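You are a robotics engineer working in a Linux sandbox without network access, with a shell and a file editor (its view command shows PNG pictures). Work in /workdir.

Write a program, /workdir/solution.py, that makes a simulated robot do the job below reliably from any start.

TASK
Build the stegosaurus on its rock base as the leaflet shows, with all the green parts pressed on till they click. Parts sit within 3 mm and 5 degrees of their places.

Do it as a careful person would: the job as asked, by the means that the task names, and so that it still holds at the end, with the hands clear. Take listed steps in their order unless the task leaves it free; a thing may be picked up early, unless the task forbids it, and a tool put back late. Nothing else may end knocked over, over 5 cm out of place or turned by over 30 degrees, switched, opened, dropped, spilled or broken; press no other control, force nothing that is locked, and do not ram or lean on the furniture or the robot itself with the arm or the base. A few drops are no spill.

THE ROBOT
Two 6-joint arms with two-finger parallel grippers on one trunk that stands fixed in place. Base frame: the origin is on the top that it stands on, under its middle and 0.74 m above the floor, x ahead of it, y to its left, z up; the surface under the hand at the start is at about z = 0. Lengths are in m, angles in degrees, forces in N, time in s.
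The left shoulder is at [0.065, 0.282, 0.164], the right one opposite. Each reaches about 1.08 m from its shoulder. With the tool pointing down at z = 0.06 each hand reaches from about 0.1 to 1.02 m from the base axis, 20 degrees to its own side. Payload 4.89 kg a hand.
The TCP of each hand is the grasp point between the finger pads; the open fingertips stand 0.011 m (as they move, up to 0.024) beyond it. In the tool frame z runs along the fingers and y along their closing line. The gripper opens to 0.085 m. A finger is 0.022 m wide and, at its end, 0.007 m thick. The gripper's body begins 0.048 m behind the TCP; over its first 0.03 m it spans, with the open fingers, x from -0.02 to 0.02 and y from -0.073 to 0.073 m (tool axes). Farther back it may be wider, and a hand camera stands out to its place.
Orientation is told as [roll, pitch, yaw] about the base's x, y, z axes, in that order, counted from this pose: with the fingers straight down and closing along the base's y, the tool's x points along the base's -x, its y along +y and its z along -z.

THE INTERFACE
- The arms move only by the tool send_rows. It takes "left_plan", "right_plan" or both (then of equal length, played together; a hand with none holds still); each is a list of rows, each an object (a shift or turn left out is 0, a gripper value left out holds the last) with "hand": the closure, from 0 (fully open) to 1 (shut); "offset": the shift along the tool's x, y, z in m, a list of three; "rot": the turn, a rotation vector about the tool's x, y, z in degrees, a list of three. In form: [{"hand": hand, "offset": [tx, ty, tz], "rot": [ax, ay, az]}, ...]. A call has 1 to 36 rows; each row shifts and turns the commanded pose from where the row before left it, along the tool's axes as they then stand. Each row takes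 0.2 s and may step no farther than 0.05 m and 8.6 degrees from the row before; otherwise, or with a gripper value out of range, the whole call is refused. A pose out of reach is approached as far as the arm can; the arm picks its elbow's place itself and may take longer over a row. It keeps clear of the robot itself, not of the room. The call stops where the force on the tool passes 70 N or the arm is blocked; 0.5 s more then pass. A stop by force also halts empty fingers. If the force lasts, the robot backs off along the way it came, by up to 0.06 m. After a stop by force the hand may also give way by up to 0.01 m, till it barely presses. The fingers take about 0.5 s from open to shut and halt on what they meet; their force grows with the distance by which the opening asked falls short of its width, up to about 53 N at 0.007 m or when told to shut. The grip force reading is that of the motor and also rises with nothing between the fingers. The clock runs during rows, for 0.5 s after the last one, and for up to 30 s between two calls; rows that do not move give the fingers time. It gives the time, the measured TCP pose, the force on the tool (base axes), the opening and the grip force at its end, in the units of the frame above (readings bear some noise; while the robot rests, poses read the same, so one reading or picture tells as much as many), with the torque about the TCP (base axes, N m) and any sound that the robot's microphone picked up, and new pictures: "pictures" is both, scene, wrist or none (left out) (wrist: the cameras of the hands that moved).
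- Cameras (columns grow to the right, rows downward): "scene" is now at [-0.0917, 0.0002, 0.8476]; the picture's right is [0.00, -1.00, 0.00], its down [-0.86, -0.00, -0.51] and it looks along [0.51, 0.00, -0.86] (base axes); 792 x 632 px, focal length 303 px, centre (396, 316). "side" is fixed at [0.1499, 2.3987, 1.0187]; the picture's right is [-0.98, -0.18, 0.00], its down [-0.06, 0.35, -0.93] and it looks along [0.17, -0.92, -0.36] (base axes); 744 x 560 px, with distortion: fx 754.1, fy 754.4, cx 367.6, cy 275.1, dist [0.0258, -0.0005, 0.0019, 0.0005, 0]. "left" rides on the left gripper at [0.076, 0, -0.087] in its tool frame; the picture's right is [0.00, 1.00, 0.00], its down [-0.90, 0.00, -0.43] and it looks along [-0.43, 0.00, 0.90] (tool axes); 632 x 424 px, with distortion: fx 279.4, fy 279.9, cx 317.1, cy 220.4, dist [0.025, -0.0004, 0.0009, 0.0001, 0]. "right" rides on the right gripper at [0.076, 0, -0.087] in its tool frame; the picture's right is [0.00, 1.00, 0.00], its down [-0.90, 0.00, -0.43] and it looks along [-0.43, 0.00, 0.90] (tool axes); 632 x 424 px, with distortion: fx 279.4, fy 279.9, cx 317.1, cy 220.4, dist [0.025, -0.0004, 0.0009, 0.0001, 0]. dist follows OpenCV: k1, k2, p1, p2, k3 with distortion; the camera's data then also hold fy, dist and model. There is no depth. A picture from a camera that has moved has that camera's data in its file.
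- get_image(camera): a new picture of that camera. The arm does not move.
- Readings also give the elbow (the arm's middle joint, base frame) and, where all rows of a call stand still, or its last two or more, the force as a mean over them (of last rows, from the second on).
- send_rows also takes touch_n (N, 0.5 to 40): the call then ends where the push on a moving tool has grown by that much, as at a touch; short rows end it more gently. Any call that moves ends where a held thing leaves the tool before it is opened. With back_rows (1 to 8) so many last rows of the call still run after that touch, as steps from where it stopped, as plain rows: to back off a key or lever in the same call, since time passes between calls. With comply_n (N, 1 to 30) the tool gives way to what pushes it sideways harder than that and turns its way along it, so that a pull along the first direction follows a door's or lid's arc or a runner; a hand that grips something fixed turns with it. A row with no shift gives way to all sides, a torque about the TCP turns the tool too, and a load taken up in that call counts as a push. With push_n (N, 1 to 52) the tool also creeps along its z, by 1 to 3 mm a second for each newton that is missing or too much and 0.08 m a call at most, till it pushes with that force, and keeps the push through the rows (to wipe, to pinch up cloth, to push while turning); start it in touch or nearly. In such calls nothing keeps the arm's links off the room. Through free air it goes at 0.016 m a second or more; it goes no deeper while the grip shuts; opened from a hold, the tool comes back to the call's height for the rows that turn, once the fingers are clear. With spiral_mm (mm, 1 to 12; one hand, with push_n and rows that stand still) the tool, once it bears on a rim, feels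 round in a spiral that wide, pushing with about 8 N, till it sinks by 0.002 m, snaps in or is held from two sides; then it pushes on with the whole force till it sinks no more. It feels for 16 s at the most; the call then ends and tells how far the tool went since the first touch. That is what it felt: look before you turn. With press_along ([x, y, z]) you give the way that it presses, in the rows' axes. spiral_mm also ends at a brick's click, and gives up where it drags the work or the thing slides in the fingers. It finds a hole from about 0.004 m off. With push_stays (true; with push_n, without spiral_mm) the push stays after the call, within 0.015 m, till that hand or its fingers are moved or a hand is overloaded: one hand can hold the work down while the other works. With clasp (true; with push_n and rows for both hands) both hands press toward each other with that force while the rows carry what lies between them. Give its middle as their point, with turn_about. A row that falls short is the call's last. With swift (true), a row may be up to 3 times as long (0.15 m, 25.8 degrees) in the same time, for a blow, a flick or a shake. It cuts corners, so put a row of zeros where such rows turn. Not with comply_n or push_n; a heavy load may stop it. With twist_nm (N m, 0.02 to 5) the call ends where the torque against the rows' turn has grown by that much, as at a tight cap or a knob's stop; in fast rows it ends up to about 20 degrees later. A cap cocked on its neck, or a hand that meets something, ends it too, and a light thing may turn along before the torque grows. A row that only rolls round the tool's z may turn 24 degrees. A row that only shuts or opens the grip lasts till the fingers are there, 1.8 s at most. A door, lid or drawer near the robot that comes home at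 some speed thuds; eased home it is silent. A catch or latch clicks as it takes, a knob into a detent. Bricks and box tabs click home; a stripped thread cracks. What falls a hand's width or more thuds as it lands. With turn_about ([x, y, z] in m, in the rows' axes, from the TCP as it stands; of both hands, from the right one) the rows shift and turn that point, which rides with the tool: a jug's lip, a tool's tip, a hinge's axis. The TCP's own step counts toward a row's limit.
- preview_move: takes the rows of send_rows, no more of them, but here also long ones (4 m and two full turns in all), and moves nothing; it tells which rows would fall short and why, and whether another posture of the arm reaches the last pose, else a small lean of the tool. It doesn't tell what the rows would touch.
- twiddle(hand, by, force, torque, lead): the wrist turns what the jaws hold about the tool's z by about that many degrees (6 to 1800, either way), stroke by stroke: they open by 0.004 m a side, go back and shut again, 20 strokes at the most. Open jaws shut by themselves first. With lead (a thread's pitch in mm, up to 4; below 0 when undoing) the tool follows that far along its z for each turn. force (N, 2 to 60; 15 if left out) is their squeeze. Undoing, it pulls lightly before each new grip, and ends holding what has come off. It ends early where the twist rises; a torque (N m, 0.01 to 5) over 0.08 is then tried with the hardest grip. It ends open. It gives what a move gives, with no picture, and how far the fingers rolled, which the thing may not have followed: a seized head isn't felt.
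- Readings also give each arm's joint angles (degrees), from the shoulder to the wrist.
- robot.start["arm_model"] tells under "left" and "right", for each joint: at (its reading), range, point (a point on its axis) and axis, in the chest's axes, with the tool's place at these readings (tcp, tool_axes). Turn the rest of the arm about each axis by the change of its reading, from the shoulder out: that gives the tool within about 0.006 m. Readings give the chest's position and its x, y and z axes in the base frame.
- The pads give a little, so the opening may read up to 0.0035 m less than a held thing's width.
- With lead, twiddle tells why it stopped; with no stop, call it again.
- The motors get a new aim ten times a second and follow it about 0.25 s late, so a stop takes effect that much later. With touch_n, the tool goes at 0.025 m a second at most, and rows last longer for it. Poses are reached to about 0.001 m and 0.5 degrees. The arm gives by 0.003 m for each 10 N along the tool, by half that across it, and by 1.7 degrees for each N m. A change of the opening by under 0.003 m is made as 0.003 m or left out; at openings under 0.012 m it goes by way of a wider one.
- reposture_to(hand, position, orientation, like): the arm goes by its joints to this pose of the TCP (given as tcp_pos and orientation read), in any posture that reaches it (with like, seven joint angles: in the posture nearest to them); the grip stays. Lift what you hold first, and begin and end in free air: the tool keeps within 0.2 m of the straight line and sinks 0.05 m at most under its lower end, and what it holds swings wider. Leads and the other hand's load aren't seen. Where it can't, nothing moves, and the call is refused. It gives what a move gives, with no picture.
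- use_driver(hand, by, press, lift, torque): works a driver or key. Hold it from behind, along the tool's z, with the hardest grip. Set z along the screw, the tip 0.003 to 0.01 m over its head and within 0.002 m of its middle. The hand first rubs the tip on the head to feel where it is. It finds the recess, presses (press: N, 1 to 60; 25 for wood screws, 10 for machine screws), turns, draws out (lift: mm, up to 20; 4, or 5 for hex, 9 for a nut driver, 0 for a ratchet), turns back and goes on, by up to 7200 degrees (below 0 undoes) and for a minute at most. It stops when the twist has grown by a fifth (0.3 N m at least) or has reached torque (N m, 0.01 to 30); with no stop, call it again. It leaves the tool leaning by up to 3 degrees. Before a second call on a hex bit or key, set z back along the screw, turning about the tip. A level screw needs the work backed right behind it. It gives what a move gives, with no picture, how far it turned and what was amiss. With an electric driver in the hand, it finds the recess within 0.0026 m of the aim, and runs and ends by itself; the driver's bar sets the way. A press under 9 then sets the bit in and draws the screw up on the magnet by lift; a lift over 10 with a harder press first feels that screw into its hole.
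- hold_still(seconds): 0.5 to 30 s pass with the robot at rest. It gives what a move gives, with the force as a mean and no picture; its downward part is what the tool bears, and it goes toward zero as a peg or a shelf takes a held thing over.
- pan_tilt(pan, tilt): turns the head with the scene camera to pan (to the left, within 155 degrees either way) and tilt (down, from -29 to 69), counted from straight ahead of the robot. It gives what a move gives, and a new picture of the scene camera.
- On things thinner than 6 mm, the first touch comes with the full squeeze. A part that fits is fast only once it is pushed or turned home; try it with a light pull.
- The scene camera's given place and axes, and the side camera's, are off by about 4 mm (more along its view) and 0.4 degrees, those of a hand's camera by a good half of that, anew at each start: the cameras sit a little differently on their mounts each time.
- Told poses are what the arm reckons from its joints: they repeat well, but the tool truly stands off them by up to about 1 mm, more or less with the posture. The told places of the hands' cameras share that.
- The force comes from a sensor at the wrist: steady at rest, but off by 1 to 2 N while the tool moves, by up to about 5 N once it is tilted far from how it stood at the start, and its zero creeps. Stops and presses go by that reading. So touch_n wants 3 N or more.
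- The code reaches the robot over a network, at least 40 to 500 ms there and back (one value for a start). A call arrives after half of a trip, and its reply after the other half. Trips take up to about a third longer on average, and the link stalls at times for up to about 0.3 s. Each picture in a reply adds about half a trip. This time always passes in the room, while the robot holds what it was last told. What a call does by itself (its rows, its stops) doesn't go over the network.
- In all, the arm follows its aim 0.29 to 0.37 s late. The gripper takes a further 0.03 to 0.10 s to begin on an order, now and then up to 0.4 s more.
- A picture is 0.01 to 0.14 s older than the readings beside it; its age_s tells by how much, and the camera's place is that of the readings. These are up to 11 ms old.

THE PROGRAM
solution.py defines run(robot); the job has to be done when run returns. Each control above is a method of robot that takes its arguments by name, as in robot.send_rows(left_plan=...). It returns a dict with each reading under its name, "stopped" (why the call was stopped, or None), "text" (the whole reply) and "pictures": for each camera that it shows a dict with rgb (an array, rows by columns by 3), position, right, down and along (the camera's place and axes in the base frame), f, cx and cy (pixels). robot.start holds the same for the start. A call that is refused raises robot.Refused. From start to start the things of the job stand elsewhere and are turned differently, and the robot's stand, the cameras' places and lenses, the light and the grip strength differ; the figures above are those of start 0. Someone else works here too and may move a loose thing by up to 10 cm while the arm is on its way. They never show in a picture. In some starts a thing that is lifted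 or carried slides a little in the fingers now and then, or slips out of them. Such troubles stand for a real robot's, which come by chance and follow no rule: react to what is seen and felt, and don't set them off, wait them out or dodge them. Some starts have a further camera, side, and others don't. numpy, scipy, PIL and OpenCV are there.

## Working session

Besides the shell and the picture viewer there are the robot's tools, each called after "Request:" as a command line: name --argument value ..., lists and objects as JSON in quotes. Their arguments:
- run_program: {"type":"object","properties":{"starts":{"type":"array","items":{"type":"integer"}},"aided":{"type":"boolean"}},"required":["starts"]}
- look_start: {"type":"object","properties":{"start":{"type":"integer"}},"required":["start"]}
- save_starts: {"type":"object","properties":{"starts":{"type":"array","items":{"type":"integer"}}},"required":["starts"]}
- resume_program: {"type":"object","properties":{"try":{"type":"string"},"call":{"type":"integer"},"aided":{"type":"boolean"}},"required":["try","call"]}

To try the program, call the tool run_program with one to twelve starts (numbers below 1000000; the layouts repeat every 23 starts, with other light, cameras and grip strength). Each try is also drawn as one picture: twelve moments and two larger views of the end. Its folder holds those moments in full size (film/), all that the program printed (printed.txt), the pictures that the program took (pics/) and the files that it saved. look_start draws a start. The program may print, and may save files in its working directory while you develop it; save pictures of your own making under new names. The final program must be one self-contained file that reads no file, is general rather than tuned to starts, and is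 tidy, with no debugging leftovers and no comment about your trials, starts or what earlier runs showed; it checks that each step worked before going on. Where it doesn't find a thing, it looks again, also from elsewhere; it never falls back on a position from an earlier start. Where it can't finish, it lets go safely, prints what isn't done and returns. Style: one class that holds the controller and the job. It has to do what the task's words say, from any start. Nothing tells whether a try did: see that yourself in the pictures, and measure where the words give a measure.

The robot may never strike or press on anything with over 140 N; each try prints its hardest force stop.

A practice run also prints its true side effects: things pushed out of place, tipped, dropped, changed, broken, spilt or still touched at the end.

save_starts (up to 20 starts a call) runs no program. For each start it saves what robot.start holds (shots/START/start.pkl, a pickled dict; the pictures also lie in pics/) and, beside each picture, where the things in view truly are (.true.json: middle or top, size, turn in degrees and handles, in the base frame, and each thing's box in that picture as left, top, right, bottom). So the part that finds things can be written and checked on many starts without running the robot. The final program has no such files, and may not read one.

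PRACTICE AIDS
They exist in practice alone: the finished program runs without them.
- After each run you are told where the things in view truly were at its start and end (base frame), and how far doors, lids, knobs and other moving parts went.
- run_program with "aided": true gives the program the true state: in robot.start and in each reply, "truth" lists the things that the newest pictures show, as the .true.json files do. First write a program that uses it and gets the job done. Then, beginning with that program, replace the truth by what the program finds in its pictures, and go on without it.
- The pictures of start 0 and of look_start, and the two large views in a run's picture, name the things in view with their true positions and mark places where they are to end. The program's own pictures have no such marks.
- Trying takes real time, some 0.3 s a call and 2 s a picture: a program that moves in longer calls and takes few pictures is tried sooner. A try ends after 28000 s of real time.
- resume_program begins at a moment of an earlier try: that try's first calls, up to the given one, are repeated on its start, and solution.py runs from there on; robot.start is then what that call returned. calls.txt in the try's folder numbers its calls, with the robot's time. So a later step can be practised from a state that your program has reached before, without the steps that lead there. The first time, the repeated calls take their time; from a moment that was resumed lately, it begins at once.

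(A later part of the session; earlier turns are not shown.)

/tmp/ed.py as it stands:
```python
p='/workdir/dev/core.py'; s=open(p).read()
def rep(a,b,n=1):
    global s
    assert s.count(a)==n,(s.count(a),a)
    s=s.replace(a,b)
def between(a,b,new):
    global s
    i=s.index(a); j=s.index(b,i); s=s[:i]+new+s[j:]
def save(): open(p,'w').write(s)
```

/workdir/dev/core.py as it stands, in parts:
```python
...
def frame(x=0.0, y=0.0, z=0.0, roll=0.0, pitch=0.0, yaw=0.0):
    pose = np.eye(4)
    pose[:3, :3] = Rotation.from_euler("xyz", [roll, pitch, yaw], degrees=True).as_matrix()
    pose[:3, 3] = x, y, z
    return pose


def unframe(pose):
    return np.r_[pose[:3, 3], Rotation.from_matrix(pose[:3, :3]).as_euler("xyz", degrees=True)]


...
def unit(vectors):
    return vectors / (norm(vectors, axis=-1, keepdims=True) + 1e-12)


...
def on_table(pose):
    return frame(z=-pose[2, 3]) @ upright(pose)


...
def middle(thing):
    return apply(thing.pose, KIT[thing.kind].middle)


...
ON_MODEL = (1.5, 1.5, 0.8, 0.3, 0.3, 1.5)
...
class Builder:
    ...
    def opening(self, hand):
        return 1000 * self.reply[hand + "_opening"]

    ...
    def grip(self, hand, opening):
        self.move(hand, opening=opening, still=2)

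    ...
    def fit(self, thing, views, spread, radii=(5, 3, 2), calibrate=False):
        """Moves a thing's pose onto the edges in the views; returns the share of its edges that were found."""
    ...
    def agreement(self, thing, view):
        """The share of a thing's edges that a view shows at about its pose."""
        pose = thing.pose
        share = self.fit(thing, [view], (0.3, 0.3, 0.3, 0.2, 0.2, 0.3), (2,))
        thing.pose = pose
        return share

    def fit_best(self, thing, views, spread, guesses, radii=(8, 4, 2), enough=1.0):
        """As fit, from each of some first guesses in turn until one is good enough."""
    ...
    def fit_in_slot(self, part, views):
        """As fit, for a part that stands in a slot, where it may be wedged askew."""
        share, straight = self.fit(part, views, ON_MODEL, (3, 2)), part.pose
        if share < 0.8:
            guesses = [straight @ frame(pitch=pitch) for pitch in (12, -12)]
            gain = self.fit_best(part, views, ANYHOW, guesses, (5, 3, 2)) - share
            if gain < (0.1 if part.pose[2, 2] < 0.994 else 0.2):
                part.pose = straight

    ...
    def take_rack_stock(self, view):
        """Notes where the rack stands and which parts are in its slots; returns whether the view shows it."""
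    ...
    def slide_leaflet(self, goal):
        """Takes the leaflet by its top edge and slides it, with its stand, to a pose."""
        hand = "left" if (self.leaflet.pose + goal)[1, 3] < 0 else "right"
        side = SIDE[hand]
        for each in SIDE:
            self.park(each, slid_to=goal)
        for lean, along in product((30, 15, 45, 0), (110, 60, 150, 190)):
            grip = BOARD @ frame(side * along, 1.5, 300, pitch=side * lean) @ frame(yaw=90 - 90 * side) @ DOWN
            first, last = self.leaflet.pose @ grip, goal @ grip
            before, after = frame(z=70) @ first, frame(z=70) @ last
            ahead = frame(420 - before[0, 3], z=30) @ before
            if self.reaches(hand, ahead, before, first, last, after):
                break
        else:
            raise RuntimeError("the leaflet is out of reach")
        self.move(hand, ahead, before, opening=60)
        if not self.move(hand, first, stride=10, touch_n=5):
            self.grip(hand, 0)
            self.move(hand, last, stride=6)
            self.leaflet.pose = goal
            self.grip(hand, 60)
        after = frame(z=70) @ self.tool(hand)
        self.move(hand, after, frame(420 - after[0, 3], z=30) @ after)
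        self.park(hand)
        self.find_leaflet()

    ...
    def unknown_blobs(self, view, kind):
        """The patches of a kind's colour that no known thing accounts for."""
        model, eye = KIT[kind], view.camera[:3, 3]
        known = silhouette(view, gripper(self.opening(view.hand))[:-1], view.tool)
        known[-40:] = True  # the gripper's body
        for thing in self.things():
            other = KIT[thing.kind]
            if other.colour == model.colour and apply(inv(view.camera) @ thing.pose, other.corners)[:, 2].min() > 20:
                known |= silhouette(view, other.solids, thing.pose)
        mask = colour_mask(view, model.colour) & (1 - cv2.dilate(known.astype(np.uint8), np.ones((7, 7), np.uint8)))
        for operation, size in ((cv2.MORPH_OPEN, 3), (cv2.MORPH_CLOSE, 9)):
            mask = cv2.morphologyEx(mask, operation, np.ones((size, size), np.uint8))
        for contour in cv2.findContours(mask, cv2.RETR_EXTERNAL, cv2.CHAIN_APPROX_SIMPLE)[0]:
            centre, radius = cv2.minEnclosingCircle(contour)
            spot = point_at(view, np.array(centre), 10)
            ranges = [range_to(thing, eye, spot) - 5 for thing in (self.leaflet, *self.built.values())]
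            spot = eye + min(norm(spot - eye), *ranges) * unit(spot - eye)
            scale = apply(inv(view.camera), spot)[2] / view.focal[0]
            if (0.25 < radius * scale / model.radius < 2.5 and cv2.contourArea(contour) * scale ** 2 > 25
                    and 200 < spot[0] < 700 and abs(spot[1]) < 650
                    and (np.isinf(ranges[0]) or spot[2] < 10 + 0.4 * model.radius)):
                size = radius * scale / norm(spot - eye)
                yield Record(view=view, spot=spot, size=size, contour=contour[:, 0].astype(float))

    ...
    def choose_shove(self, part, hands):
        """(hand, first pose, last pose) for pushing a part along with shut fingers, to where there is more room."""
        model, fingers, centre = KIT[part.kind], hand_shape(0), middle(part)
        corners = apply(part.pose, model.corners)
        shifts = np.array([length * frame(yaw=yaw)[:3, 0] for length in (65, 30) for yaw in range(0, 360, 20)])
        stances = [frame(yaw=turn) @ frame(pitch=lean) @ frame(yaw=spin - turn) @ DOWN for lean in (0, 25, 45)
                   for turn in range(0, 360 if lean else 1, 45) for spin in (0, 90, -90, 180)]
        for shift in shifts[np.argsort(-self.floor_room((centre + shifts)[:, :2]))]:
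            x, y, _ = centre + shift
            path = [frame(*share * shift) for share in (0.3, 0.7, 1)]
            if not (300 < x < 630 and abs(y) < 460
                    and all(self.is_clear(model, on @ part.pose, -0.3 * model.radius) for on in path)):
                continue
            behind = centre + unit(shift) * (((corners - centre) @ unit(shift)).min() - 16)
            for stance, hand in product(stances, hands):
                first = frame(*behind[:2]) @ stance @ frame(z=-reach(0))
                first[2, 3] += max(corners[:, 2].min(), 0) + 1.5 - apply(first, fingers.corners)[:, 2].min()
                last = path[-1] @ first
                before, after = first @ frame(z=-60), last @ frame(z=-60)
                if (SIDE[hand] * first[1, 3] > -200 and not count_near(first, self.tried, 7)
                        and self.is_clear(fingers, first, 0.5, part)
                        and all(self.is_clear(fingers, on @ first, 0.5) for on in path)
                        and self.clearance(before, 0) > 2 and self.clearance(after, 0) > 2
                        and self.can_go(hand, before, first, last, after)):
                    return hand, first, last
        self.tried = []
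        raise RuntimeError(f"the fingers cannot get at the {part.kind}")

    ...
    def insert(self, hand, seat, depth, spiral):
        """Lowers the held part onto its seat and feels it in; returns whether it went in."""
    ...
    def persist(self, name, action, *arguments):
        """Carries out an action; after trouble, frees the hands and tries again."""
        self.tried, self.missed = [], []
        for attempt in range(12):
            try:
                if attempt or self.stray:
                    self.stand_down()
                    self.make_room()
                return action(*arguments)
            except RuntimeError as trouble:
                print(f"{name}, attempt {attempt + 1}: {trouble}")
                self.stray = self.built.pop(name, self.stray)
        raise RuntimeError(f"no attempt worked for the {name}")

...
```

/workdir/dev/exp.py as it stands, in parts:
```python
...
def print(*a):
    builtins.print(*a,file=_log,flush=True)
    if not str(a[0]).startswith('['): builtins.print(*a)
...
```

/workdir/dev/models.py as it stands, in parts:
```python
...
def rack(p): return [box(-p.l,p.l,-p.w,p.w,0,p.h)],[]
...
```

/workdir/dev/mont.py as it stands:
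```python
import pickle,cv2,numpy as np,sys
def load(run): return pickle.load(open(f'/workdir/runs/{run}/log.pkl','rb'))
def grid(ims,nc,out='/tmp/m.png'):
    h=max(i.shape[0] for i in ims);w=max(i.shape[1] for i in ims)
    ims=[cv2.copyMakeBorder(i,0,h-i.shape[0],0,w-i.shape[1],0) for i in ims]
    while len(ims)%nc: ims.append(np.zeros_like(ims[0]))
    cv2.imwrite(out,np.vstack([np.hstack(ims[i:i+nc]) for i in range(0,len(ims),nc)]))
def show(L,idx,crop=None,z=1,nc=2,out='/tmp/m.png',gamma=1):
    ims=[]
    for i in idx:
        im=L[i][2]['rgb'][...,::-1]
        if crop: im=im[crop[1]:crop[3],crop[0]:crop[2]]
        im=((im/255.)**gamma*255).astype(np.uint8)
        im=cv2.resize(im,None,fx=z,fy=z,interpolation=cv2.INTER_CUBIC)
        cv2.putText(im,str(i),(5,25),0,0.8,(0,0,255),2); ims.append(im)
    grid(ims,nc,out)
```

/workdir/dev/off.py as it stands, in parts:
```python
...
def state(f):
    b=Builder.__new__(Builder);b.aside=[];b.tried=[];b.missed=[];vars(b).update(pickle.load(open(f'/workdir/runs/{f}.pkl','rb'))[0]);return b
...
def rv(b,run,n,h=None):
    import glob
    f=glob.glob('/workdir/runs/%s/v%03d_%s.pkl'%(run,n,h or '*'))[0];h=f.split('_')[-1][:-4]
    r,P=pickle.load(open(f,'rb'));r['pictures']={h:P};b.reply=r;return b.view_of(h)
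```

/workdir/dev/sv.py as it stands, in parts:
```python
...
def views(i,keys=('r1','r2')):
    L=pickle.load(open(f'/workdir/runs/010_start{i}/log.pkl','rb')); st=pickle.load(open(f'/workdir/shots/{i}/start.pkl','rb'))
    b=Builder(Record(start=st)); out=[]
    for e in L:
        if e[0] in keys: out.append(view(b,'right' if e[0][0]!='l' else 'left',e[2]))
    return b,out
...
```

```bash
cd /workdir; grep -v "fit rack" runs/040_start77/log.txt | grep -v "agree" | awk '/===== pink neck plate/{f=1} /===== yellow neck plate/{f=0} f' | cut -c1-230 | head -120
```

```text
[383 862] ===== pink neck plate
[386 866]   grasp (0, 19) gap 7.3
[388 873]   fit pink plate  0.88 [490.51 307.9    6.41   0.52   0.71  67.66] d [ 0.14 -0.13 -0.43  0.   -0.02  0.08] 
[391 878]   closed left w 5 open 5.2 off [ 0.62  0.51  0.49 -0.2   0.5  -0.34]
pink neck plate, attempt 1: the pink plate slipped out of the fingers
[403 899]   STANDUP
[410 913]   best base  0.81 [449.57 -35.43   0.45   0.03  -0.22 106.03] d [-1.24 -0.29  0.45  0.03 -0.22  0.  ]
[410 913]   best rack  0.66 [518.74 297.72   0.82  -0.09   0.31  67.86] d [ 2.01 -0.68  0.82 -0.09  0.31  0.1 ]
[410 913]   STRAY pink plate [493.34 264.46 167.36] 0.75 [489.78 308.37  14.74  88.32   3.8  -99.12] left mid [475.32 310.67  15.16]
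[413 920]   PINCH left [489.78 308.37  14.74  88.32   3.8  -99.12] tool [495.43 305.88  38.28  -3.8   -0.   170.88] 8 hold [  0.    23.77  -5.27   0.   -88.32 -90.  ]
[417 933]   closed left w 8 open 8.0 off [ 0.    0.77 -0.37 -0.   -0.11 -0.11]
[418 934]   HANDOVER
[425 953]   fit pink plate  0.87 [558.95 130.47  89.91  44.85  -1.37   4.98] d [ 0.13  0.35 -0.47  0.99  2.66  4.51] 
[428 959]   closed right w 5 open 4.8 off [-0.6   0.29 -0.62  0.35  0.29  0.1 ]
[432 967]   handed
[432 967]   SETDOWN right
[437 982]   TEXT right stopped in row 11 (right hand): the force on the tool changed by as much as was asked; the commanded pose now lies on the row's line, as far along as the tool got
[438 984]    push right 1 [  80.22 -149.26  -98.1    -0.14    0.29  -15.57] F [-0.1, -0.2, 0.2] open 4.8
[440 988]   set [560.21 119.76   0.39  -0.14   0.29  90.3 ]
[449 1007]   best base  0.74 [448.87 -36.39   0.1    0.21  -0.07 105.96] d [-0.73  0.94 -0.35  0.17  0.15 -0.07]
[449 1007]   best rack  0.72 [517.67 297.79   0.57   0.1   -0.17  67.83] d [-0.34  1.02  0.57  0.1  -0.17 -0.03]
[449 1007]   STRAY pink plate [560.17 119.83  15.04] 0.84 [560.28 119.8    0.94   0.13  -0.62 -88.85] left mid [560.24 119.96  15.59]
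[450 1007]   grasp (0, 19) gap 28.0
[451 1007]   grasp (0, 19) gap 28.0
[453 1014]   fit pink plate  0.90 [560.09 119.98   1.15   0.06   0.04  90.97] d [ 0.18  0.19  0.21  0.06  0.04 -0.18] 
[456 1019]   closed left w 5 open 4.8 off [ 0.01 -0.2   0.03 -0.2   0.   -0.03]
pink neck plate, attempt 2: the pink plate slipped out of the fingers
[467 1033]   STANDUP
[474 1048]   best base  0.82 [449.41 -35.79   0.46   0.03   0.04 105.98] d [ 0.43 -0.69  0.36 -0.18  0.11  0.02]
[474 1048]   best rack  0.64 [518.67 297.86   1.02   0.61   0.02  67.9 ] d [ 0.44 -0.9   1.02  0.61  0.02  0.08]
[474 1048]   STRAY pink plate [493.13 186.27  86.  ] 0.00 [493.19 186.18  71.35  -0.24   0.34  90.97] left mid [493.13 186.27  86.  ]
[481 1066]   best base  0.75 [448.71 -36.18   0.38   0.17  -0.05 105.84] d [-0.18  0.78 -0.08  0.14 -0.08 -0.14]
[481 1066]   best rack  0.76 [517.01 298.14  -0.32   0.29   0.09  67.96] d [-0.37  1.65 -0.32  0.29  0.09  0.06]
[481 1066]   STRAY pink plate [564.27 120.08  10.  ] 0.84 [559.97 119.91   1.25   0.03  -0.25 -88.42] left mid [559.96 119.98  15.9 ]
[482 1066]   grasp (0, 19) gap 27.7
[483 1066]   grasp (0, 19) gap 27.7
[485 1074]   fit pink plate  0.88 [559.8  120.05   1.56   0.01  -0.03  91.48] d [ 0.14  0.17  0.3   0.01 -0.03 -0.1 ] 
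[488 1079]   closed left w 5 open 4.8 off [-0.15  0.09  0.25  0.3  -0.1  -0.32]
pink neck plate, attempt 3: the pink plate slipped out of the fingers
[496 1090]   STANDUP
[503 1105]   best base  0.74 [448.64 -36.22  -0.05   0.31   0.16 105.95] d [-0.02  0.07 -0.43  0.14  0.21  0.11]
[503 1105]   best rack  0.80 [517.18 298.1   -0.35   0.23  -0.08  67.94] d [ 0.03 -0.18 -0.35  0.23 -0.08 -0.02]
[503 1105]   STRAY pink plate [559.6  120.34  30.91] 0.84 [559.87 142.91  18.56 180.   -53.99  91.36] left mid [559.58 154.76   9.95]
[506 1112]   PINCH left [559.87 142.91  18.56 180.   -53.99  91.36] tool [559.78 146.37  25.31   0.     0.   -88.64] 5 hold [  7.49   0.    -1.17 180.    53.99 180.  ]
[510 1121]   closed left w 5 open 4.8 off [ 0.94 -0.46 -0.89  0.2   0.3   0.16]
[511 1123]   HANDOVER
[517 1136]   fit pink plate  0.79 [559.96 135.58  97.44  -2.81 -80.05  94.43] d [-0.68  0.15 -1.3   1.82  0.23  0.93] 
[520 1142]   closed right w 5 open 4.0 off [-1.   -0.13 -0.18 -0.29  0.04  0.18]
[524 1151]   handed
[524 1151]   SETDOWN right
pink neck plate, attempt 4: the pink plate slipped out of the fingers
[534 1165]   STANDUP
[541 1180]   best base  0.73 [448.79 -35.76   0.12   0.03  -0.13 106.06] d [ 0.4  -0.27  0.18 -0.28 -0.29  0.11]
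[541 1180]   best rack  0.71 [517.93 298.07   0.68   0.02   0.02  67.73] d [ 0.25 -0.7   0.68  0.02  0.02 -0.21]
[541 1180]   STRAY pink plate [530.09  89.7   56.26] 0.69 [488.63 149.36   4.91 -94.02  -5.55  73.49] left mid [474.64 153.61   3.89]
[544 1190]   PINCH left [488.63 149.36   4.91 -94.02  -5.55  73.49] tool [ 472.66  152.53   26.56    4.     -0.   -106.9 ] 29 hold [   0.6   -22.77   14.65  -90.      0.   -174.44]
[550 1206]   closed left w 29 open 36.9 off [  0.14  -0.08 -49.87  -0.    -0.19  -0.11]
pink neck plate, attempt 5: the fingers did not get hold of the pink plate
[556 1215]   STANDUP
[563 1230]   best base  0.77 [449.45 -36.07  -0.13   0.04   0.05 106.1 ] d [-0.49 -0.54 -0.25  0.01  0.18  0.04]
[563 1230]   best rack  0.53 [519.09 298.79   1.09   0.34   0.34  67.78] d [ 1.11 -0.8   1.09  0.34  0.34  0.05]
[563 1230]   STRAY pink plate [474.64 153.61   3.89] 0.77 [509.78 144.     3.66 -87.86 -20.89  73.08] left mid [495.72 148.08   4.17]
[566 1238]   PINCH left [509.78 144.     3.66 -87.86 -20.89  73.08] tool [497.1  150.17  25.44   2.    -0.    73.84] 29 hold [  9.83 -19.02  14.65  90.     0.    20.9 ]
[569 1246]   TEXT left stopped in row 5 (left hand): the force on the tool changed by as much as was asked; the commanded pose now lies on the row's line, as far along as the tool got
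[570 1248]   closed left w 29 open 37.2 off [ -2.3    1.44 -49.14  -0.2   -0.01   0.24]
pink neck plate, attempt 6: the fingers did not get hold of the pink plate
[576 1256]   STANDUP
[583 1272]   best base  0.79 [449.2  -35.83  -0.13  -0.12  -0.33 106.01] d [ 0.3   0.17  0.01 -0.15 -0.37 -0.1 ]
[583 1272]   best rack  0.63 [518.74 298.21   0.94   0.39   0.15  67.79] d [-0.68  0.1   0.94  0.39  0.15  0.01]
[583 1272]   STRAY pink plate [495.72 148.08   4.17] 0.75 [ 509.51  143.29    3.09   88.27    5.33 -108.08] left mid [495.58 147.79   3.53]
[586 1282]   PINCH left [ 509.51  143.29    3.09   88.27    5.33 -108.08] tool [494.48 142.25  25.54   1.72  -0.    72.08] 29 hold [   3.54   22.45   14.65   90.     -0.   -174.66]
[590 1294]   TEXT left stopped in row 2 (left hand): the force on the tool passed its limit at 83 N (the readings are from after the stop); the commanded pose is now the measured one
[590 1294]   closed left w 29 open 0.0 off [ 0.2  -0.1  -2.96 -0.08  0.1  -0.01]
pink neck plate, attempt 7: stopped in row 2 (left hand): the force on the tool passed its limit at 83 N (the readings are from after the stop); the commanded pose is now the measured one
[594 1298]   TEXT left stopped in row 2 (left hand): the held thing left the tool; the commanded pose is now the measured one
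pink neck plate, attempt 8: stopped in row 2 (left hand): the held thing left the tool; the commanded pose is now the measured one
[600 1306]   STANDUP
[607 1321]   best base  0.81 [449.37 -36.06   0.01   0.01  -0.15 106.  ] d [-0.27 -0.11  0.14  0.12  0.18 -0.01]
[607 1321]   best rack  0.65 [519.03 298.68   1.23   0.34   0.26  67.89] d [ 0.56 -0.1   1.23  0.34  0.26  0.1 ]
[607 1321]   STRAY pink plate [495.58 147.79   3.53] 0.76 [494.41 135.69   3.53 -88.02 -15.99  40.06] left mid [484.88 146.8    4.02]
[610 1329]   PINCH left [494.41 135.69   3.53 -88.02 -15.99  40.06] tool [ 481.08  142.61   25.39   -1.9     0.   -139.4 ] 29 hold [   0.5   -22.11   14.65  -90.      0.   -164.  ]
[613 1339]   TEXT left stopped in row 6 (left hand): the force on the tool changed by as much as was asked; the commanded pose now lies on the row's line, as far along as the tool got
[614 1341]   closed left w 29 open 37.2 off [ -0.11   1.37 -51.38  -0.2   -0.2   -0.09]
pink neck plate, attempt 9: the fingers did not get hold of the pink plate
[620 1350]   STANDUP
[627 1366]   best base  0.75 [449.13 -36.03  -0.23  -0.    -0.12 106.15] d [ 0.1   0.23 -0.25 -0.01  0.03  0.15]
[627 1366]   best rack  0.61 [518.73 298.07   0.8    0.43   0.09  67.76] d [-0.68  0.05  0.8   0.43  0.09 -0.13]
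[627 1366]   STRAY pink plate [484.88 146.8    4.02] 0.71 [ 494.56  135.94    4.09   89.24   19.71 -138.8 ] left mid [484.87 146.92   4.27]
[630 1376]   PINCH left [ 494.56  135.94    4.09   89.24   19.71 -138.8 ] tool [482.81 144.72  27.19   0.76  20.    41.71] 29 hold [  -4.91   22.59   14.65   90.      0.   -140.29]
[634 1385]   closed left w 29 open 30.0 off [-0.11 -0.08  0.17  0.22 -0.1  -0.18]
[635 1387]   SETDOWN left
[639 1394]   TEXT left stopped in row 11 (left hand): the force on the tool changed by as much as was asked; the commanded pose now lies on the row's line, as far along as the tool got
[640 1396]    push left 1 [298.63 -40.04 -91.38  89.58  39.41 163.58] F [0.0, 1.0, 0.0] open 30.0
[642 1400]   set [395.41 299.96   7.11  89.58  39.41 -90.54]
[649 1412]   best base  0.90 [450.23 -35.78  -0.28   0.03  -0.03 106.11] d [-0.07 -1.12 -0.05  0.03  0.09 -0.04]
[649 1412]   best rack  0.73 [519.02 297.65   0.62   0.01   0.1   67.87] d [-0.28 -0.43  0.62  0.01  0.1   0.1 ]
[649 1412]   STRAY pink plate [380.76 300.03   7.19] 0.76 [395.33 299.8    2.6  -89.97   0.    86.56] left mid [380.71 300.68   2.6 ]
[652 1419]   PINCH left [395.33 299.8    2.6  -89.97   0.    86.56] tool [402.06 299.4   25.4   -0.     0.    -3.44] 8 hold [  0.   -22.8   -6.73  -0.    89.97 -90.  ]
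[656 1428]   closed left w 8 open 8.0 off [-0.47 -0.47 -0.6  -0.   -0.   -0.04]
[657 1430]   HANDOVER
[663 1440]   fit pink plate  0.91 [560.37 130.89  88.49 -45.1    1.63 177.47] d [-0.67 -0.08 -0.48  0.08  3.26 -0.48] 
[666 1446]   closed right w 5 open 4.8 off [ 0.29 -0.03 -0.42  0.01 -0.31  0.07]
[670 1455]   handed
[670 1455]   SETDOWN right
[674 1463]   TEXT right stopped in row 11 (right hand): the force on the tool changed by as much as was asked; the commanded pose now lies on the row's line, as far along as the tool got
[675 1466]    push right 1 [  22.23 -133.1   -98.53    0.2    -0.01  -15.71] F [-1.2, 0.1, 3.2] open 4.8
[677 1469]   set [560.52  59.56  -0.04   0.2   -0.01  90.16]
[686 1488]   best base  0.68 [448.51 -36.08  -0.09   0.29  -0.22 105.89] d [ 0.18  1.74  0.19  0.26 -0.19 -0.22]
[686 1488]   best rack  0.79 [517.59 298.3    0.22   0.05   0.05  67.75] d [ 0.06  1.57  0.22  0.05  0.05 -0.11]
[686 1488]   STRAY pink plate [560.58  59.56  14.61] 0.86 [560.86  59.56   1.11  -0.14   0.71  90.4 ] left mid [560.82  59.74  15.76]
[687 1488]   grasp (0, 19) gap 43.1
[688 1488]   grasp (0, 19) gap 43.1
[690 1495]   fit pink plate  0.88 [560.64  59.8    1.49  -0.02   0.07  90.03] d [ 0.24  0.22  0.38 -0.02  0.07 -0.37] 
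[693 1500]   closed left w 5 open 4.8 off [ 0.69 -0.54 -0.22  0.3   0.2   0.23]
[699 1510]   best neck  0.85 [ 467.68 -103.36   73.54    0.15    0.32  106.03] d [ 1.04 -0.01 -0.46  0.15  0.32  0.13]
[706 1524]   fit pink plate held 0.09 [ -0.7    0.75  38.41 179.68  -0.45  -0.21] d [ 0.13 -0.   -0.01 -0.    0.17 -0.01] 
[706 1524]   best pink plate held 0.86 [ -0.3    0.26  45.3  179.29  -1.43  -0.56] d [ 0.46  0.52 -6.88 -0.4   0.98  0.35]
[706 1524]   best neck  0.70 [ 467.7  -103.18   74.67   -0.04    0.12  105.95] d [ 0.17 -0.08  1.13 -0.19 -0.2  -0.08]
[709 1534]    push left 6 [-0.57 -0.08  1.35 -0.32  0.42 -0.18] F [-1.2, 2.8, 2.5] open 3.6
[710 1536]    push left 1 [-0.38 -0.14  1.35 -0.32  0.42 -0.18] F [-0.5, 2.0, 2.5] open 3.6
```

```bash
cd /workdir; grep -v "fit rack" runs/040_start74/log.txt | grep -v "agree" | awk '/===== belly/{f=1} /===== room for/{f=0} f' | cut -c1-250 | head -90; grep -h "attempt" runs/03[89]*/printed.txt runs/040*/printed.txt | sed 's/.*attempt [0-9]*: //' | sort | uniq -c | sort -rn
```

```text
[130 261] ===== belly
[132 264]   stock tail [424. 166.  98.] 0.88 r409; back [ 425. -288.  -93.] 0.92 r409; head [ 299. -404.   70.] 0.82 r464; spike [551. 382. -82.] 0.77 r0; spike [490. 373. -82.] 0.81 r0; pink plate [557. 332. -82.] 0.84 r0; orange plate [497. 323. -8
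[133 264]   grasp (0, 70) gap 48.6
[134 266]   fit belly  0.40 [ 540.04 -377.59    0.11    0.09   -0.63   84.13] d [ 0.05  0.03 -0.22  0.05 -0.25 -0.01] 
belly, attempt 1: the belly is no longer where it was
[144 278]   stock tail [424. 166.  98.] 0.88 r409; spike [551. 382. -82.] 0.77 r0; spike [490. 373. -82.] 0.81 r0; pink plate [557. 332. -82.] 0.84 r0; orange plate [497. 323. -82.] 0.89 r0; red plate [565. 282. -82.] 0.92 r0; pink plate [505. 273. -
[146 282]   stock tail [424. 166.  98.] 0.88 r409; spike [551. 382. -82.] 0.77 r0; spike [490. 373. -82.] 0.81 r0; pink plate [557. 332. -82.] 0.84 r0; orange plate [497. 323. -82.] 0.89 r0; red plate [565. 282. -82.] 0.92 r0; pink plate [505. 273. -
[147 282]   grasp (0, 70) gap 71.3
[148 285]   fit belly  0.76 [ 563.16 -422.3    -0.08   -0.01   -0.73   84.76] d [ 0.07  0.06 -0.25  0.   -0.38 -0.01] 
[151 289]   closed right w 56 open 58.0 off [0.01 0.15 0.17 0.   0.   0.36]
[155 295]   fit belly held 0.74 [  -0.35   -0.01   26.85 -179.92    0.93  179.67] d [ 0.24  0.14  0.53  0.09 -0.2  -0.02] 
[155 295]   best base  0.80 [480.14 -61.89   0.33  -0.22   0.01 119.51] d [-0.06  0.9   1.06  0.24 -0.12 -0.09]
[158 302]    push right 6 [ 0.21  0.05  0.11  0.09 -0.13 -0.28] F [-1.1, -0.2, 5.9] open 58.0
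[159 304]    push right 1 [ 0.21  0.09  0.21 -0.01 -0.03 -0.28] F [0.3, 1.1, 0.1] open 58.0
[162 308]   best base  0.81 [480.51 -61.74  -0.32  -0.3   -0.07 119.46] d [-0.05 -0.39 -0.65 -0.07 -0.09 -0.05]
[162 308]   fit belly  0.76 [480.09 -61.87  51.    -0.19   0.01 119.38] d [ 0.09  0.43  1.   -0.19  0.01 -0.08] 
[162 308] ===== back
[164 310]   stock tail [424. 166.  98.] 0.88 r409; spike [551. 382. -82.] 0.77 r0; spike [490. 373. -82.] 0.81 r0; pink plate [557. 332. -82.] 0.84 r0; orange plate [497. 323. -82.] 0.89 r0; red plate [565. 282. -82.] 0.92 r0; pink plate [505. 273. -
[164 310]   grasp None None
back, attempt 1: the back cannot be taken as it stands
[170 318]   STANDUP
[177 330]   best base  0.92 [480.88 -60.69  -0.03  -0.24   0.14 119.43] d [ 0.73 -0.84  0.28  0.05  0.22 -0.03]
[177 330]   best rack  0.00 [535.57 277.74   0.     0.     0.   -81.89] d [ 0. -0.  0.  0.  0. -0.]
[177 330]   STRAY back [ 424.96 -292.14   18.99] 0.81 [ 425.1  -291.74    0.29   -0.      0.     87.13] right mid [ 425.1  -291.74   18.79]
[180 339]   PINCH right [ 425.1  -291.74    0.29    0.      0.     87.13] tool [ 428.04 -325.17   28.29    5.86  -19.9    94.84] 50 hold [-33.24  -4.61  28.     5.86 -19.9    7.72]
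[184 348]   closed right w 50 open 49.3 off [ 0.11 -0.68 -0.65  0.18 -0.1   0.03]
[185 349]   SETDOWN right
[189 354]   TEXT right stopped in row 11 (right hand): the force on the tool changed by as much as was asked; the commanded pose now lies on the row's line, as far along as the tool got
[190 356]    push right 1 [-191.71   84.9   -49.88    0.01   -0.1   -29.39] F [0.9, -0.5, -0.1] open 49.3
[192 359]   set [ 500.54 -270.63    0.45    0.01   -0.1    90.13]
[199 374]   best base  0.92 [480.35 -60.54  -0.16  -0.21  -0.02 119.42] d [ 0.4   0.39 -0.13  0.03 -0.17 -0.01]
[199 374]   best rack  0.00 [535.57 277.74   0.     0.     0.   -81.89] d [ 0. -0.  0.  0.  0. -0.]
[199 374]   STRAY back [ 500.54 -270.67   18.95] 0.82 [ 501.01 -270.17    0.15    0.09    0.07   90.62] right mid [ 501.04 -270.14   18.65]
[200 374]   grasp (0, 65) gap 32.0
[201 374]   grasp (0, 65) gap 32.0
[203 383]   fit back  0.83 [ 500.87 -270.18    0.33    0.4     0.09   90.52] d [-0.01  0.14  0.18  0.4   0.09 -0.1 ] 
[206 388]   closed right w 51 open 50.8 off [ 0.23 -0.21 -0.27  0.2   0.3   0.02]
[212 396]   fit back held 0.84 [  -0.25    0.05   23.47 -179.69    0.06  180.  ] d [-0.1  -0.25  0.5  -0.29  0.14 -0.02] 
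[212 396]   best belly  0.81 [480.16 -62.06  51.11  -0.02   0.23 119.34] d [-1.24  0.91  1.11 -0.02  0.23 -0.08]
[215 401]    push right 6 [0.17 0.17 0.91 0.01 0.14 0.16] F [0.9, 0.4, 5.5] open 50.4
[216 404]    push right 26 [ 0.19 -0.32  0.71  0.01  0.24  0.06] F [-2.9, -2.9, 24.6] open 50.8
[217 406]    push right 1 [ 0.27 -0.37  1.61 -0.09  0.04  0.06] F [0.3, 0.5, -0.5] open 50.4
[223 415]    push right 8 [480.5 -62.8 135.7  -0.2  -0.1 119.4] F [-1.1, -0.1, 8.0] open 0.0
[224 417]    push right 30 [480.8 -62.7 135.5  -0.2  -0.1 119.5] F [-6.6, -3.2, 31.4] open 0.0
[225 420]   TEXT right heard: snap
[225 420]    push right 40 [480.9 -63.  134.7  -0.4  -0.1 119.5] F [-6.1, -5.1, 40.3] open 0.0
[226 422]    push right 1 [480.9 -63.  134.8  -0.1  -0.2 119.5] F [0.9, 0.3, 0.2] open 0.0
[228 424]   best belly  0.70 [481.33 -61.39  50.5   -0.12   0.1  119.36] d [ 0.02 -1.34 -0.62 -0.1  -0.13  0.02]
[228 424]   fit back  0.88 [480.8  -61.68  75.03   0.07   0.35 119.5 ] d [0.01 0.6  1.03 0.07 0.35 0.14] 
[228 424] ===== neck
[232 432]   best back  0.79 [480.92 -61.43  73.3   -0.16  -0.07 119.32] d [ 0.17  0.38 -0.7  -0.16 -0.07 -0.05]
[234 436]    push left 8 [458.1 -20.2 128.2   0.2 -14.9 -60.7] F [-0.8, 0.5, 6.5] open 0.0
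[235 438]    push left 25 [458.2 -20.1 128.1   0.2 -15.2 -60.7] F [-4.8, 3.3, 25.9] open 0.0
[237 441]   stock tail [424. 166.  98.] 0.88 r409; spike [551. 382. -82.] 0.77 r0; spike [490. 373. -82.] 0.81 r0; pink plate [557. 332. -82.] 0.84 r0; orange plate [497. 323. -82.] 0.89 r0; red plate [565. 282. -82.] 0.92 r0; pink plate [505. 273. -
[239 441]   grasp None None
neck, attempt 1: the neck cannot be taken as it stands
[246 453]   STANDUP
[253 466]   best base  0.93 [481.05 -60.44  -0.2   -0.1   -0.03 119.55] d [ 0.8  -0.61 -0.2  -0.1  -0.03  0.23]
[253 466]   best rack  0.00 [535.57 277.74   0.     0.     0.   -81.89] d [ 0. -0.  0.  0.  0. -0.]
[253 466]   STRAY neck [ 339.06 -292.51   13.2 ] 0.83 [ 356.16 -262.75    0.01    0.03   -0.02   60.01] right mid [ 338.84 -292.77   13.49]
[256 475]   PINCH right [ 356.16 -262.75    0.01    0.      0.     60.01] tool [ 316.05 -332.24   25.06    0.      0.     60.01] 18 hold [-80.23   0.    25.05   0.     0.     0.  ]
[260 483]   closed right w 18 open 18.0 off [-0.07 -0.83  0.26 -0.1   0.4   0.11]
[261 484]   SETDOWN right
[265 490]   TEXT right stopped in row 11 (right hand): the force on the tool changed by as much as was asked; the commanded pose now lies on the row's line, as far along as the tool got
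[266 492]    push right 1 [-23.54 127.84 -74.83  -0.1   -0.2  -29.33] F [-0.5, 0.8, 0.7] open 18.0
[268 495]   set [ 380.21 -145.15    0.29   -0.1    -0.2    90.01]
[275 509]   best base  0.78 [481.09 -61.14  -0.35  -0.14  -0.18 119.79] d [-0.63  0.31 -0.15 -0.05 -0.15  0.25]
[275 509]   best rack  0.00 [535.57 277.74   0.     0.     0.   -81.89] d [ 0. -0.  0.  0.  0. -0.]
[275 509]   STRAY neck [ 380.19 -179.84   13.67] 0.82 [ 380.42 -144.95    0.08   -0.01    0.05   90.35] right mid [ 380.63 -179.58   13.62]
[276 509]   grasp (0, 49) gap 30.8
[277 509]   grasp (0, 49) gap 30.8
[279 518]   fit neck  0.81 [ 380.32 -145.1     0.16    0.03   -0.05   90.43] d [-0.15  0.1   0.07  0.03 -0.05  0.07] 
[282 523]   closed right w 35 open 34.9 off [-0.5  -0.12  0.49 -0.1  -0.3   0.13]
[288 531]   best back  0.79 [481.03 -61.35  73.72  -0.2   -0.06 119.32] d [-0.15  0.16 -0.28 -0.2  -0.06 -0.47]
[290 535]    push left 8 [457.9 -19.9 128.1   0.1 -15.1 -60.7] F [-1.1, 0.5, 8.1] open 0.0
[291 537]    push left 25 [458.  -19.9 128.    0.2 -15.3 -60.7] F [-4.9, 2.6, 25.7] open 0.0
[294 542]   fit neck held 0.90 [  -8.25    0.03   25.17 -179.91   -0.62  179.77] d [-0.12 -0.07  0.52  0.16  0.37  0.1 ] 
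[294 542]   best belly  0.85 [481.26 -61.96  50.05   0.17   0.02 119.31] d [-0.65  0.1   0.05  0.17  0.02 -0.01]
[297 549]    push right 6 [-0.31 -0.51  1.88 -0.02 -0.18 -0.28] F [0.2, 0.1, 6.9] open 34.9
[298 551]   TEXT right heard: snap
[298 551]    push right 26 [-0.22 -0.4   0.84  0.08 -0.58 -0.18] F [-6.4, -1.5, 24.4] open 34.9
[299 553]    push right 1 [-0.26 -0.31  0.91  0.08 -0.38 -0.18] F [-0.2, 0.3, 2.6] open 34.9
[302 558]   best belly  0.62 [481.5  -62.98  49.69   0.24   0.14 119.78] d [-1.    0.29 -0.36  0.08  0.12  0.47]
[302 558]   fit neck  0.91 [ 516.39 -123.65   74.69    0.07    0.04  119.23] d [ 1.01 -0.15  0.69  0.07  0.04 -0.55] 
     10 the fingers cannot get at the neck
      4 the spike is no longer where it was
      4 the plaque slipped out of the fingers
      4 the pink plate slipped out of the fingers
      3 the tail slipped out of the fingers
      3 the neck is no longer where it was
      3 the fingers did not get hold of the pink plate
      2 the tail is no longer where it was
      2 the orange plate slipped out of the fingers
      2 the neck cannot be taken as it stands
      2 the belly slipped out of the fingers
      1 the thick leg slipped out of the fingers
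      1 the spike slipped out of the fingers
      1 the orange plate is no longer where it was
      1 the leaflet is in the way
      1 the fingers did not get hold of the neck
      1 the belly is no longer where it was
      1 the back cannot be taken as it stands
      1 stopped in row 2 (left hand): the held thing left the tool; the commanded pose is now the measured one
      1 stopped in row 2 (left hand): the force on the tool passed its limit at 83 N (the readings are from after the stop); the commanded pose is now the measured one
      1 no red plate is to be seen in the rack
      1 no plaque is to be seen in the rack
      1 Stopped: no attempt worked for the neck
```

```bash
cd /workdir; grep -l "spike is no longer" runs/03[89]*/printed.txt runs/040*/printed.txt; for f in $(grep -l "spike is no longer" runs/03[89]*/log.txt runs/040*/log.txt); do echo $f; grep -v "fit rack" $f | grep -B5 -A14 "spike is no longer" | cut -c1-170; done | head -110; grep -h "fit spike agree" runs/03[89]*/log.txt runs/040*/log.txt | awk '{print $6}' | sort | tr '\n' ' '
```

```text
runs/039_start59/printed.txt
runs/039_start60/printed.txt
runs/040_start77/printed.txt
runs/039_start59/log.txt
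[439 811]   best rack  0.70 [569.52 270.45  -1.05   0.15   0.07  86.52] d [ 1.73 -1.72 -1.05  0.15  0.07 -0.16]
[440 811]   grasp (0, 19) gap 7.9
[442 814]   fit spike  0.58 [605.63 368.39   3.39  -0.5    0.07  86.03] d [-0.11  0.03  0.14 -0.04  0.04  0.33] 
[442 814]   best spike  0.49 [609.13 367.28  -1.88  -4.49  -4.85  91.31] d [-0.87 -3.52 -5.3  -4.   -4.96  5.23]
[442 814]   fit spike agree 0.27 [605.6  368.42   3.35  -0.5    0.11  86.17] d [ 0.02  0.04 -0.04 -0.    0.04  0.14] 
outer spike, attempt 1: the spike is no longer where it was
[454 834]   best neck  0.79 [483.18 -91.58  73.24   0.14   0.24 120.03] d [-0.09 -0.31 -0.76  0.14  0.24  0.24]
[460 843]   best rack  0.70 [570.08 270.86  -2.02   0.37  -0.02  86.66] d [ 0.44 -0.53 -2.02  0.37 -0.02  0.14]
[461 843]   grasp (0, 19) gap 8.0
[463 846]   fit spike  0.49 [605.83 368.89   2.55  -0.44  -0.14  85.63] d [-0.11  0.11  0.25 -0.07  0.02 -0.18] 
[463 846]   best spike  0.46 [603.2  367.58  -0.44   8.28  -4.87  89.4 ] d [-1.51  2.55 -2.97  8.73 -4.76  3.72]
[463 846]   fit spike agree 0.23 [605.8  368.83   2.53  -0.44  -0.13  85.7 ] d [-0.06  0.03 -0.02 -0.01  0.01  0.06] 
outer spike, attempt 2: the spike is no longer where it was
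[475 866]   best neck  0.83 [482.28 -90.75  72.65   0.13   0.29 119.75] d [ 1.17  0.36 -0.59 -0.01  0.04 -0.29]
[481 875]   best rack  0.69 [566.91 268.7    1.53  -0.07   0.11  86.38] d [-2.34  3.04  1.53 -0.07  0.11 -0.28]
[482 875]   grasp (30, 19) gap 11.4
[484 879]   fit spike  0.85 [603.53 366.58   6.36  -0.18   0.03  86.4 ] d [-0.27 -0.    0.41 -0.07 -0.05  0.74] 
[484 879]   fit spike agree 0.96 [603.74 366.55   6.4   -0.13   0.04  86.41] d [-0.01 -0.21  0.04  0.05  0.01  0.02] 
[487 883]   closed left w 5 open 5.3 off [ 0.09  0.65  0.41 -0.1   0.1   0.17]
[491 890]   fit spike held 0.50 [-10.67   0.8   39.88 148.89   0.12  89.15] d [ 1.5  -0.98 -0.73 -0.84 -0.56  0.48] 
[491 890]   best tail  0.77 [412.27  31.84  73.92   0.23  -0.06 119.59] d [-0.82 -0.04 -0.08  0.23 -0.06 -0.16]
[494 899]    push left 6 [-0.2  -0.7   9.85  0.19  0.06 -0.17] F [2.5, 0.9, 6.0] open 5.3
[495 902]   TEXT left the left tool went since the first touch: [-0.0004, 0.0011, -0.0104] | stopped in row 3 (left hand): it sank and bears again, or is held from two si
[495 902]    spiral left 8 [ 1.34 -1.59 -0.81 -0.61 -0.45 -0.17] F [2.4, 1.0, -1.8] open 4.9
[496 904]    push left 1 [ 1.28 -1.84 -0.99 -0.51 -0.45 -0.17] F [1.8, 0.8, 0.8] open 4.9
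[499 909]   best tail  0.92 [412.47  32.23  73.74   0.21  -0.16 119.54] d [ 0.23 -0.37 -0.17 -0.01 -0.1  -0.05]
[499 909]   fit spike  0.72 [360.82 122.4   80.24   0.03   0.03 118.64] d [-0.08  0.48 -0.26  0.03  0.03 -0.9 ] 
runs/039_start60/log.txt
[545 1150]   best rack  0.71 [555.48 240.54  -1.31   0.24   0.08  83.37] d [ 0.37 -0.39 -1.31  0.24  0.08  0.01]
[546 1150]   grasp (0, 19) gap 7.2
[548 1154]   fit spike  0.50 [536.38 343.74   1.99  -0.61   0.15  82.68] d [ 0.58  0.1  -1.03  0.04  0.07 -0.78] 
[548 1154]   best spike  0.43 [534.15 341.34  -0.69   6.53  -3.45  87.61] d [-2.65  1.94 -2.67  7.12 -3.65  4.89]
[548 1154]   fit spike agree 0.21 [536.4  343.91   1.99  -0.61   0.18  82.67] d [ 0.18 -0.   -0.    0.    0.03 -0.01] 
inner spike, attempt 1: the spike is no longer where it was
[560 1175]   best neck  0.84 [ 492.22 -115.     73.88    0.12    0.17   88.59] d [-0.55 -0.48 -0.12  0.12  0.17  0.29]
[566 1186]   best rack  0.68 [552.79 238.67   2.12  -0.07   0.1   83.32] d [-2.17  2.46  2.12 -0.07  0.1  -0.04]
[567 1186]   grasp (0, 19) gap 8.3
[569 1190]   fit spike  0.83 [534.6  341.17   7.31  -0.35   0.13  82.87] d [-0.46  0.21  0.9  -0.07 -0.02 -0.26] 
[569 1190]   fit spike agree 0.88 [534.54 341.17   7.28  -0.37   0.13  82.87] d [-0.01  0.06 -0.02 -0.02 -0.    0.  ] 
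[572 1196]   closed left w 5 open 4.8 off [-0.9  -0.1  -0.61  0.2  -0.    0.07]
[576 1203]   fit spike held 0.86 [   1.16    0.61   37.8  -179.85   -0.21   90.08] d [ 0.41  0.34 -0.01  0.51  0.28 -0.15] 
[576 1203]   best tail  0.74 [495.53  27.67  75.13  -0.05  -0.08  87.95] d [ 0.71  0.2   1.13 -0.05 -0.08 -0.64]
[579 1212]    push left 6 [-0.04 -0.73  0.26 -0.15  0.2  -0.34] F [-0.2, 1.9, 6.5] open 4.8
[580 1215]    push left 1 [-0.15 -0.37  0.46 -0.05  0.2  -0.34] F [0.0, 0.2, 0.8] open 4.8
[583 1220]   best tail  0.91 [495.87  27.31  74.9   -0.08  -0.04  88.1 ] d [-0.35 -0.35 -0.22 -0.02  0.03  0.15]
[583 1220]   fit spike  0.92 [499.07 103.43  83.32  -0.01  -0.01  87.5 ] d [ 0.19 -0.68  0.32 -0.01 -0.01 -0.6 ] 
[583 1220] ===== outer spike
[585 1223]   best rack  0.68 [552.68 238.8    2.05  -0.05   0.06  83.45] d [ 0.11  0.12  2.05 -0.05  0.06  0.12]
runs/040_start77/log.txt
[770 1665] ===== inner spike
[773 1669]   grasp (0, 19) gap 8.2
[775 1674]   fit spike  0.48 [585.44 378.43   4.9   -0.65   0.63  67.1 ] d [-0.1   0.16  0.33 -0.11 -0.03 -0.27] 
[775 1674]   best spike  0.49 [587.17 376.86  -1.04   0.29  -2.83  69.14] d [-0.71 -2.13 -5.97  0.92 -3.48  2.  ]
[775 1674]   fit spike agree 0.20 [585.52 378.68   4.89  -0.66   0.69  67.15] d [ 0.26  0.03 -0.01 -0.01  0.05  0.05] 
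inner spike, attempt 1: the spike is no longer where it was
[787 1695]   best neck  0.68 [ 468.62 -104.19   74.39   -0.21   -0.1   104.99] d [-1.36  1.42  0.39 -0.21 -0.1  -1.  ]
[794 1705]   grasp (0, 19) gap 7.7
[796 1710]   fit spike  0.75 [583.55 377.72   7.59  -0.35   0.7   67.19] d [-0.28  0.27  0.72 -0.12 -0.09 -0.14] 
[796 1710]   best spike  0.40 [588.12 380.92   2.5   -1.11   0.28  72.06] d [ 4.79 -2.94 -5.05 -0.82 -0.44  4.86]
[796 1710]   fit spike agree 0.69 [583.47 377.73   7.55  -0.37   0.68  67.23] d [-0.01  0.08 -0.04 -0.02 -0.01  0.04] 
[799 1716]   closed left w 5 open 5.2 off [-0.28  0.02 -0.93 -0.1   0.1   0.39]
[803 1723]   fit spike held 0.93 [  0.18  -0.71  38.1  179.97  -0.49  89.39] d [-0.47  0.05  0.    0.42 -0.3   0.21] 
[803 1723]   best tail  0.78 [430.44  33.6   75.16  -0.01  -0.02 105.31] d [ 0.97  1.26  1.16 -0.01 -0.02  0.33]
[806 1732]    push left 6 [-0.59  0.07 10.2  -0.33  0.2  -0.01] F [-2.1, 1.7, 5.2] open 4.8
[807 1741]   TEXT left the left tool went since the first touch: [-0.0028, 0.0013, 0.0] | stopped in row 3 (left hand): it sank and bears again, or is held from two sides
[807 1741]    spiral left 8 [ 0.7   2.39  0.52 -0.52  1.3   0.48] F [-0.2, 1.1, 0.8] open 5.2
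[808 1743]    push left 1 [ 0.61  2.41  0.52 -0.52  1.3   0.48] F [-0.5, 1.0, 0.3] open 4.8
[811 1748]   best tail  0.81 [428.68  33.38  76.01  -0.01  -0.1  105.87] d [ 0.26  1.75  0.85  0.01 -0.08  0.55]
[811 1748]   fit spike  0.40 [407.27 107.02  82.9   -0.01  -0.01 105.67] d [ 0.68  0.46 -0.1  -0.01 -0.01 -0.2 ] 
0.20 0.21 0.23 0.27 0.61 0.63 0.63 0.69 0.69 0.70 0.73 0.74 0.76 0.76 0.77 0.77 0.78 0.79 0.79 0.79 0.80 0.80 0.80 0.80 0.80 0.80 0.80 0.81 0.81 0.82 0.82 0.82 0.82 0.82 0.82 0.83 0.83 0.83 0.83 0.84 0.86 0.87 0.88 0.88 0.88 0.88 0.88 0.88 0.89 0.90 0.90 0.90 0.90 0.90 0.90 0.90 0.90 0.90 0.90 0.91 0.91 0.91 0.92 0.92 0.92 0.92 0.92 0.92 0.92 0.93 0.93 0.93 0.93 0.93 0.94 0.95 0.96 0.97 
```

```bash
cd /workdir; cat > /tmp/e1.py <<'E'
exec(open('/tmp/ed.py').read())
rep('''            if not (300 < x < 630 and abs(y) < 460
''','''            if not (min(300, centre[0] + 20) < x < 630 and abs(y) < max(460, abs(centre[1]) - 20)
''')
rep("and 200 < spot[0] < 700","and 140 < spot[0] < 700")
rep('''            self.grip(hand, 0)
            if -4 < self.opening(hand) - width < 3:
                return
''','''            self.grip(hand, max(width - 9, 0))  # not further at once: the fingers might ride up on a flat part
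            if -4 < self.opening(hand) - width < 3:
                return self.grip(hand, 0) if width > 9 else None
''')
rep('''        share, straight = self.fit(part, views, ON_MODEL, (3, 2)), part.pose
''','''        sight = unit(middle(part) - views[0].camera[:3, 3])
        guesses = [frame(*shift * sight) @ part.pose for shift in (0, -4, 4)]
        share, straight = self.fit_best(part, views, ON_MODEL, guesses, (3, 2), enough=0.66), part.pose
''')
rep("for attempt in range(12):","for attempt in range(15):")
rep('''                return self.grip(hand, 0) if width > 9 else None
''','''                if width > 9:
                    self.grip(hand, 0)
                return
''')
save()
E
python3 /tmp/e1.py; cat > /tmp/t21.py <<'E'
import sys; sys.path.insert(0,'/workdir/dev')
from off import *
import glob
for run,st,a,c in (('039_start59','outer_spike',439,442),('039_start59','outer_spike',460,463),('039_start60','inner_spike',545,548),('040_start77','inner_spike',772,775),('040_start77','inner_spike',793,796)):
    b=state(run+'/'+st); b.rack.pose=on_table(b.rack.pose)
    va=rv(b,run,a); b.take_rack_stock(va); vc=rv(b,run,c)
    ps=[p for p in b.loose if p.kind=='spike']; p=min(ps,key=lambda p:norm((p.pose-vc.tool)[:2,3]))
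    p0=unframe(p.pose); b.fit_in_slot(p,[va,vc]); print(run,p0,unframe(p.pose),b.agreement(p,vc))
E
python3 /tmp/t21.py
```

```text
039_start59 [604.99 367.7    4.31  -0.17   0.58  86.  ] [603.51 366.55   6.69  -0.24   0.53  85.77] 0.7749295116213635
039_start59 [605.17 367.66   4.08  -0.33   0.56  86.51] [603.57 366.69   6.38  -0.32   0.46  85.94] 0.6972594687461132
039_start60 [535.93 341.96   4.89  -0.95   0.62  83.19] [535.11 340.93   7.23  -0.91   0.55  82.97] 0.8944406276301349
040_start77 [585.63 378.46   4.57  -0.53   0.66  67.37] [583.21 377.65   8.01  -0.61   0.53  66.87] 0.6864673758488494
040_start77 [583.92 377.87   6.85  -0.25   0.79  67.35] [583.57 377.71   7.59  -0.37   0.71  67.24] 0.6976910778113791
```

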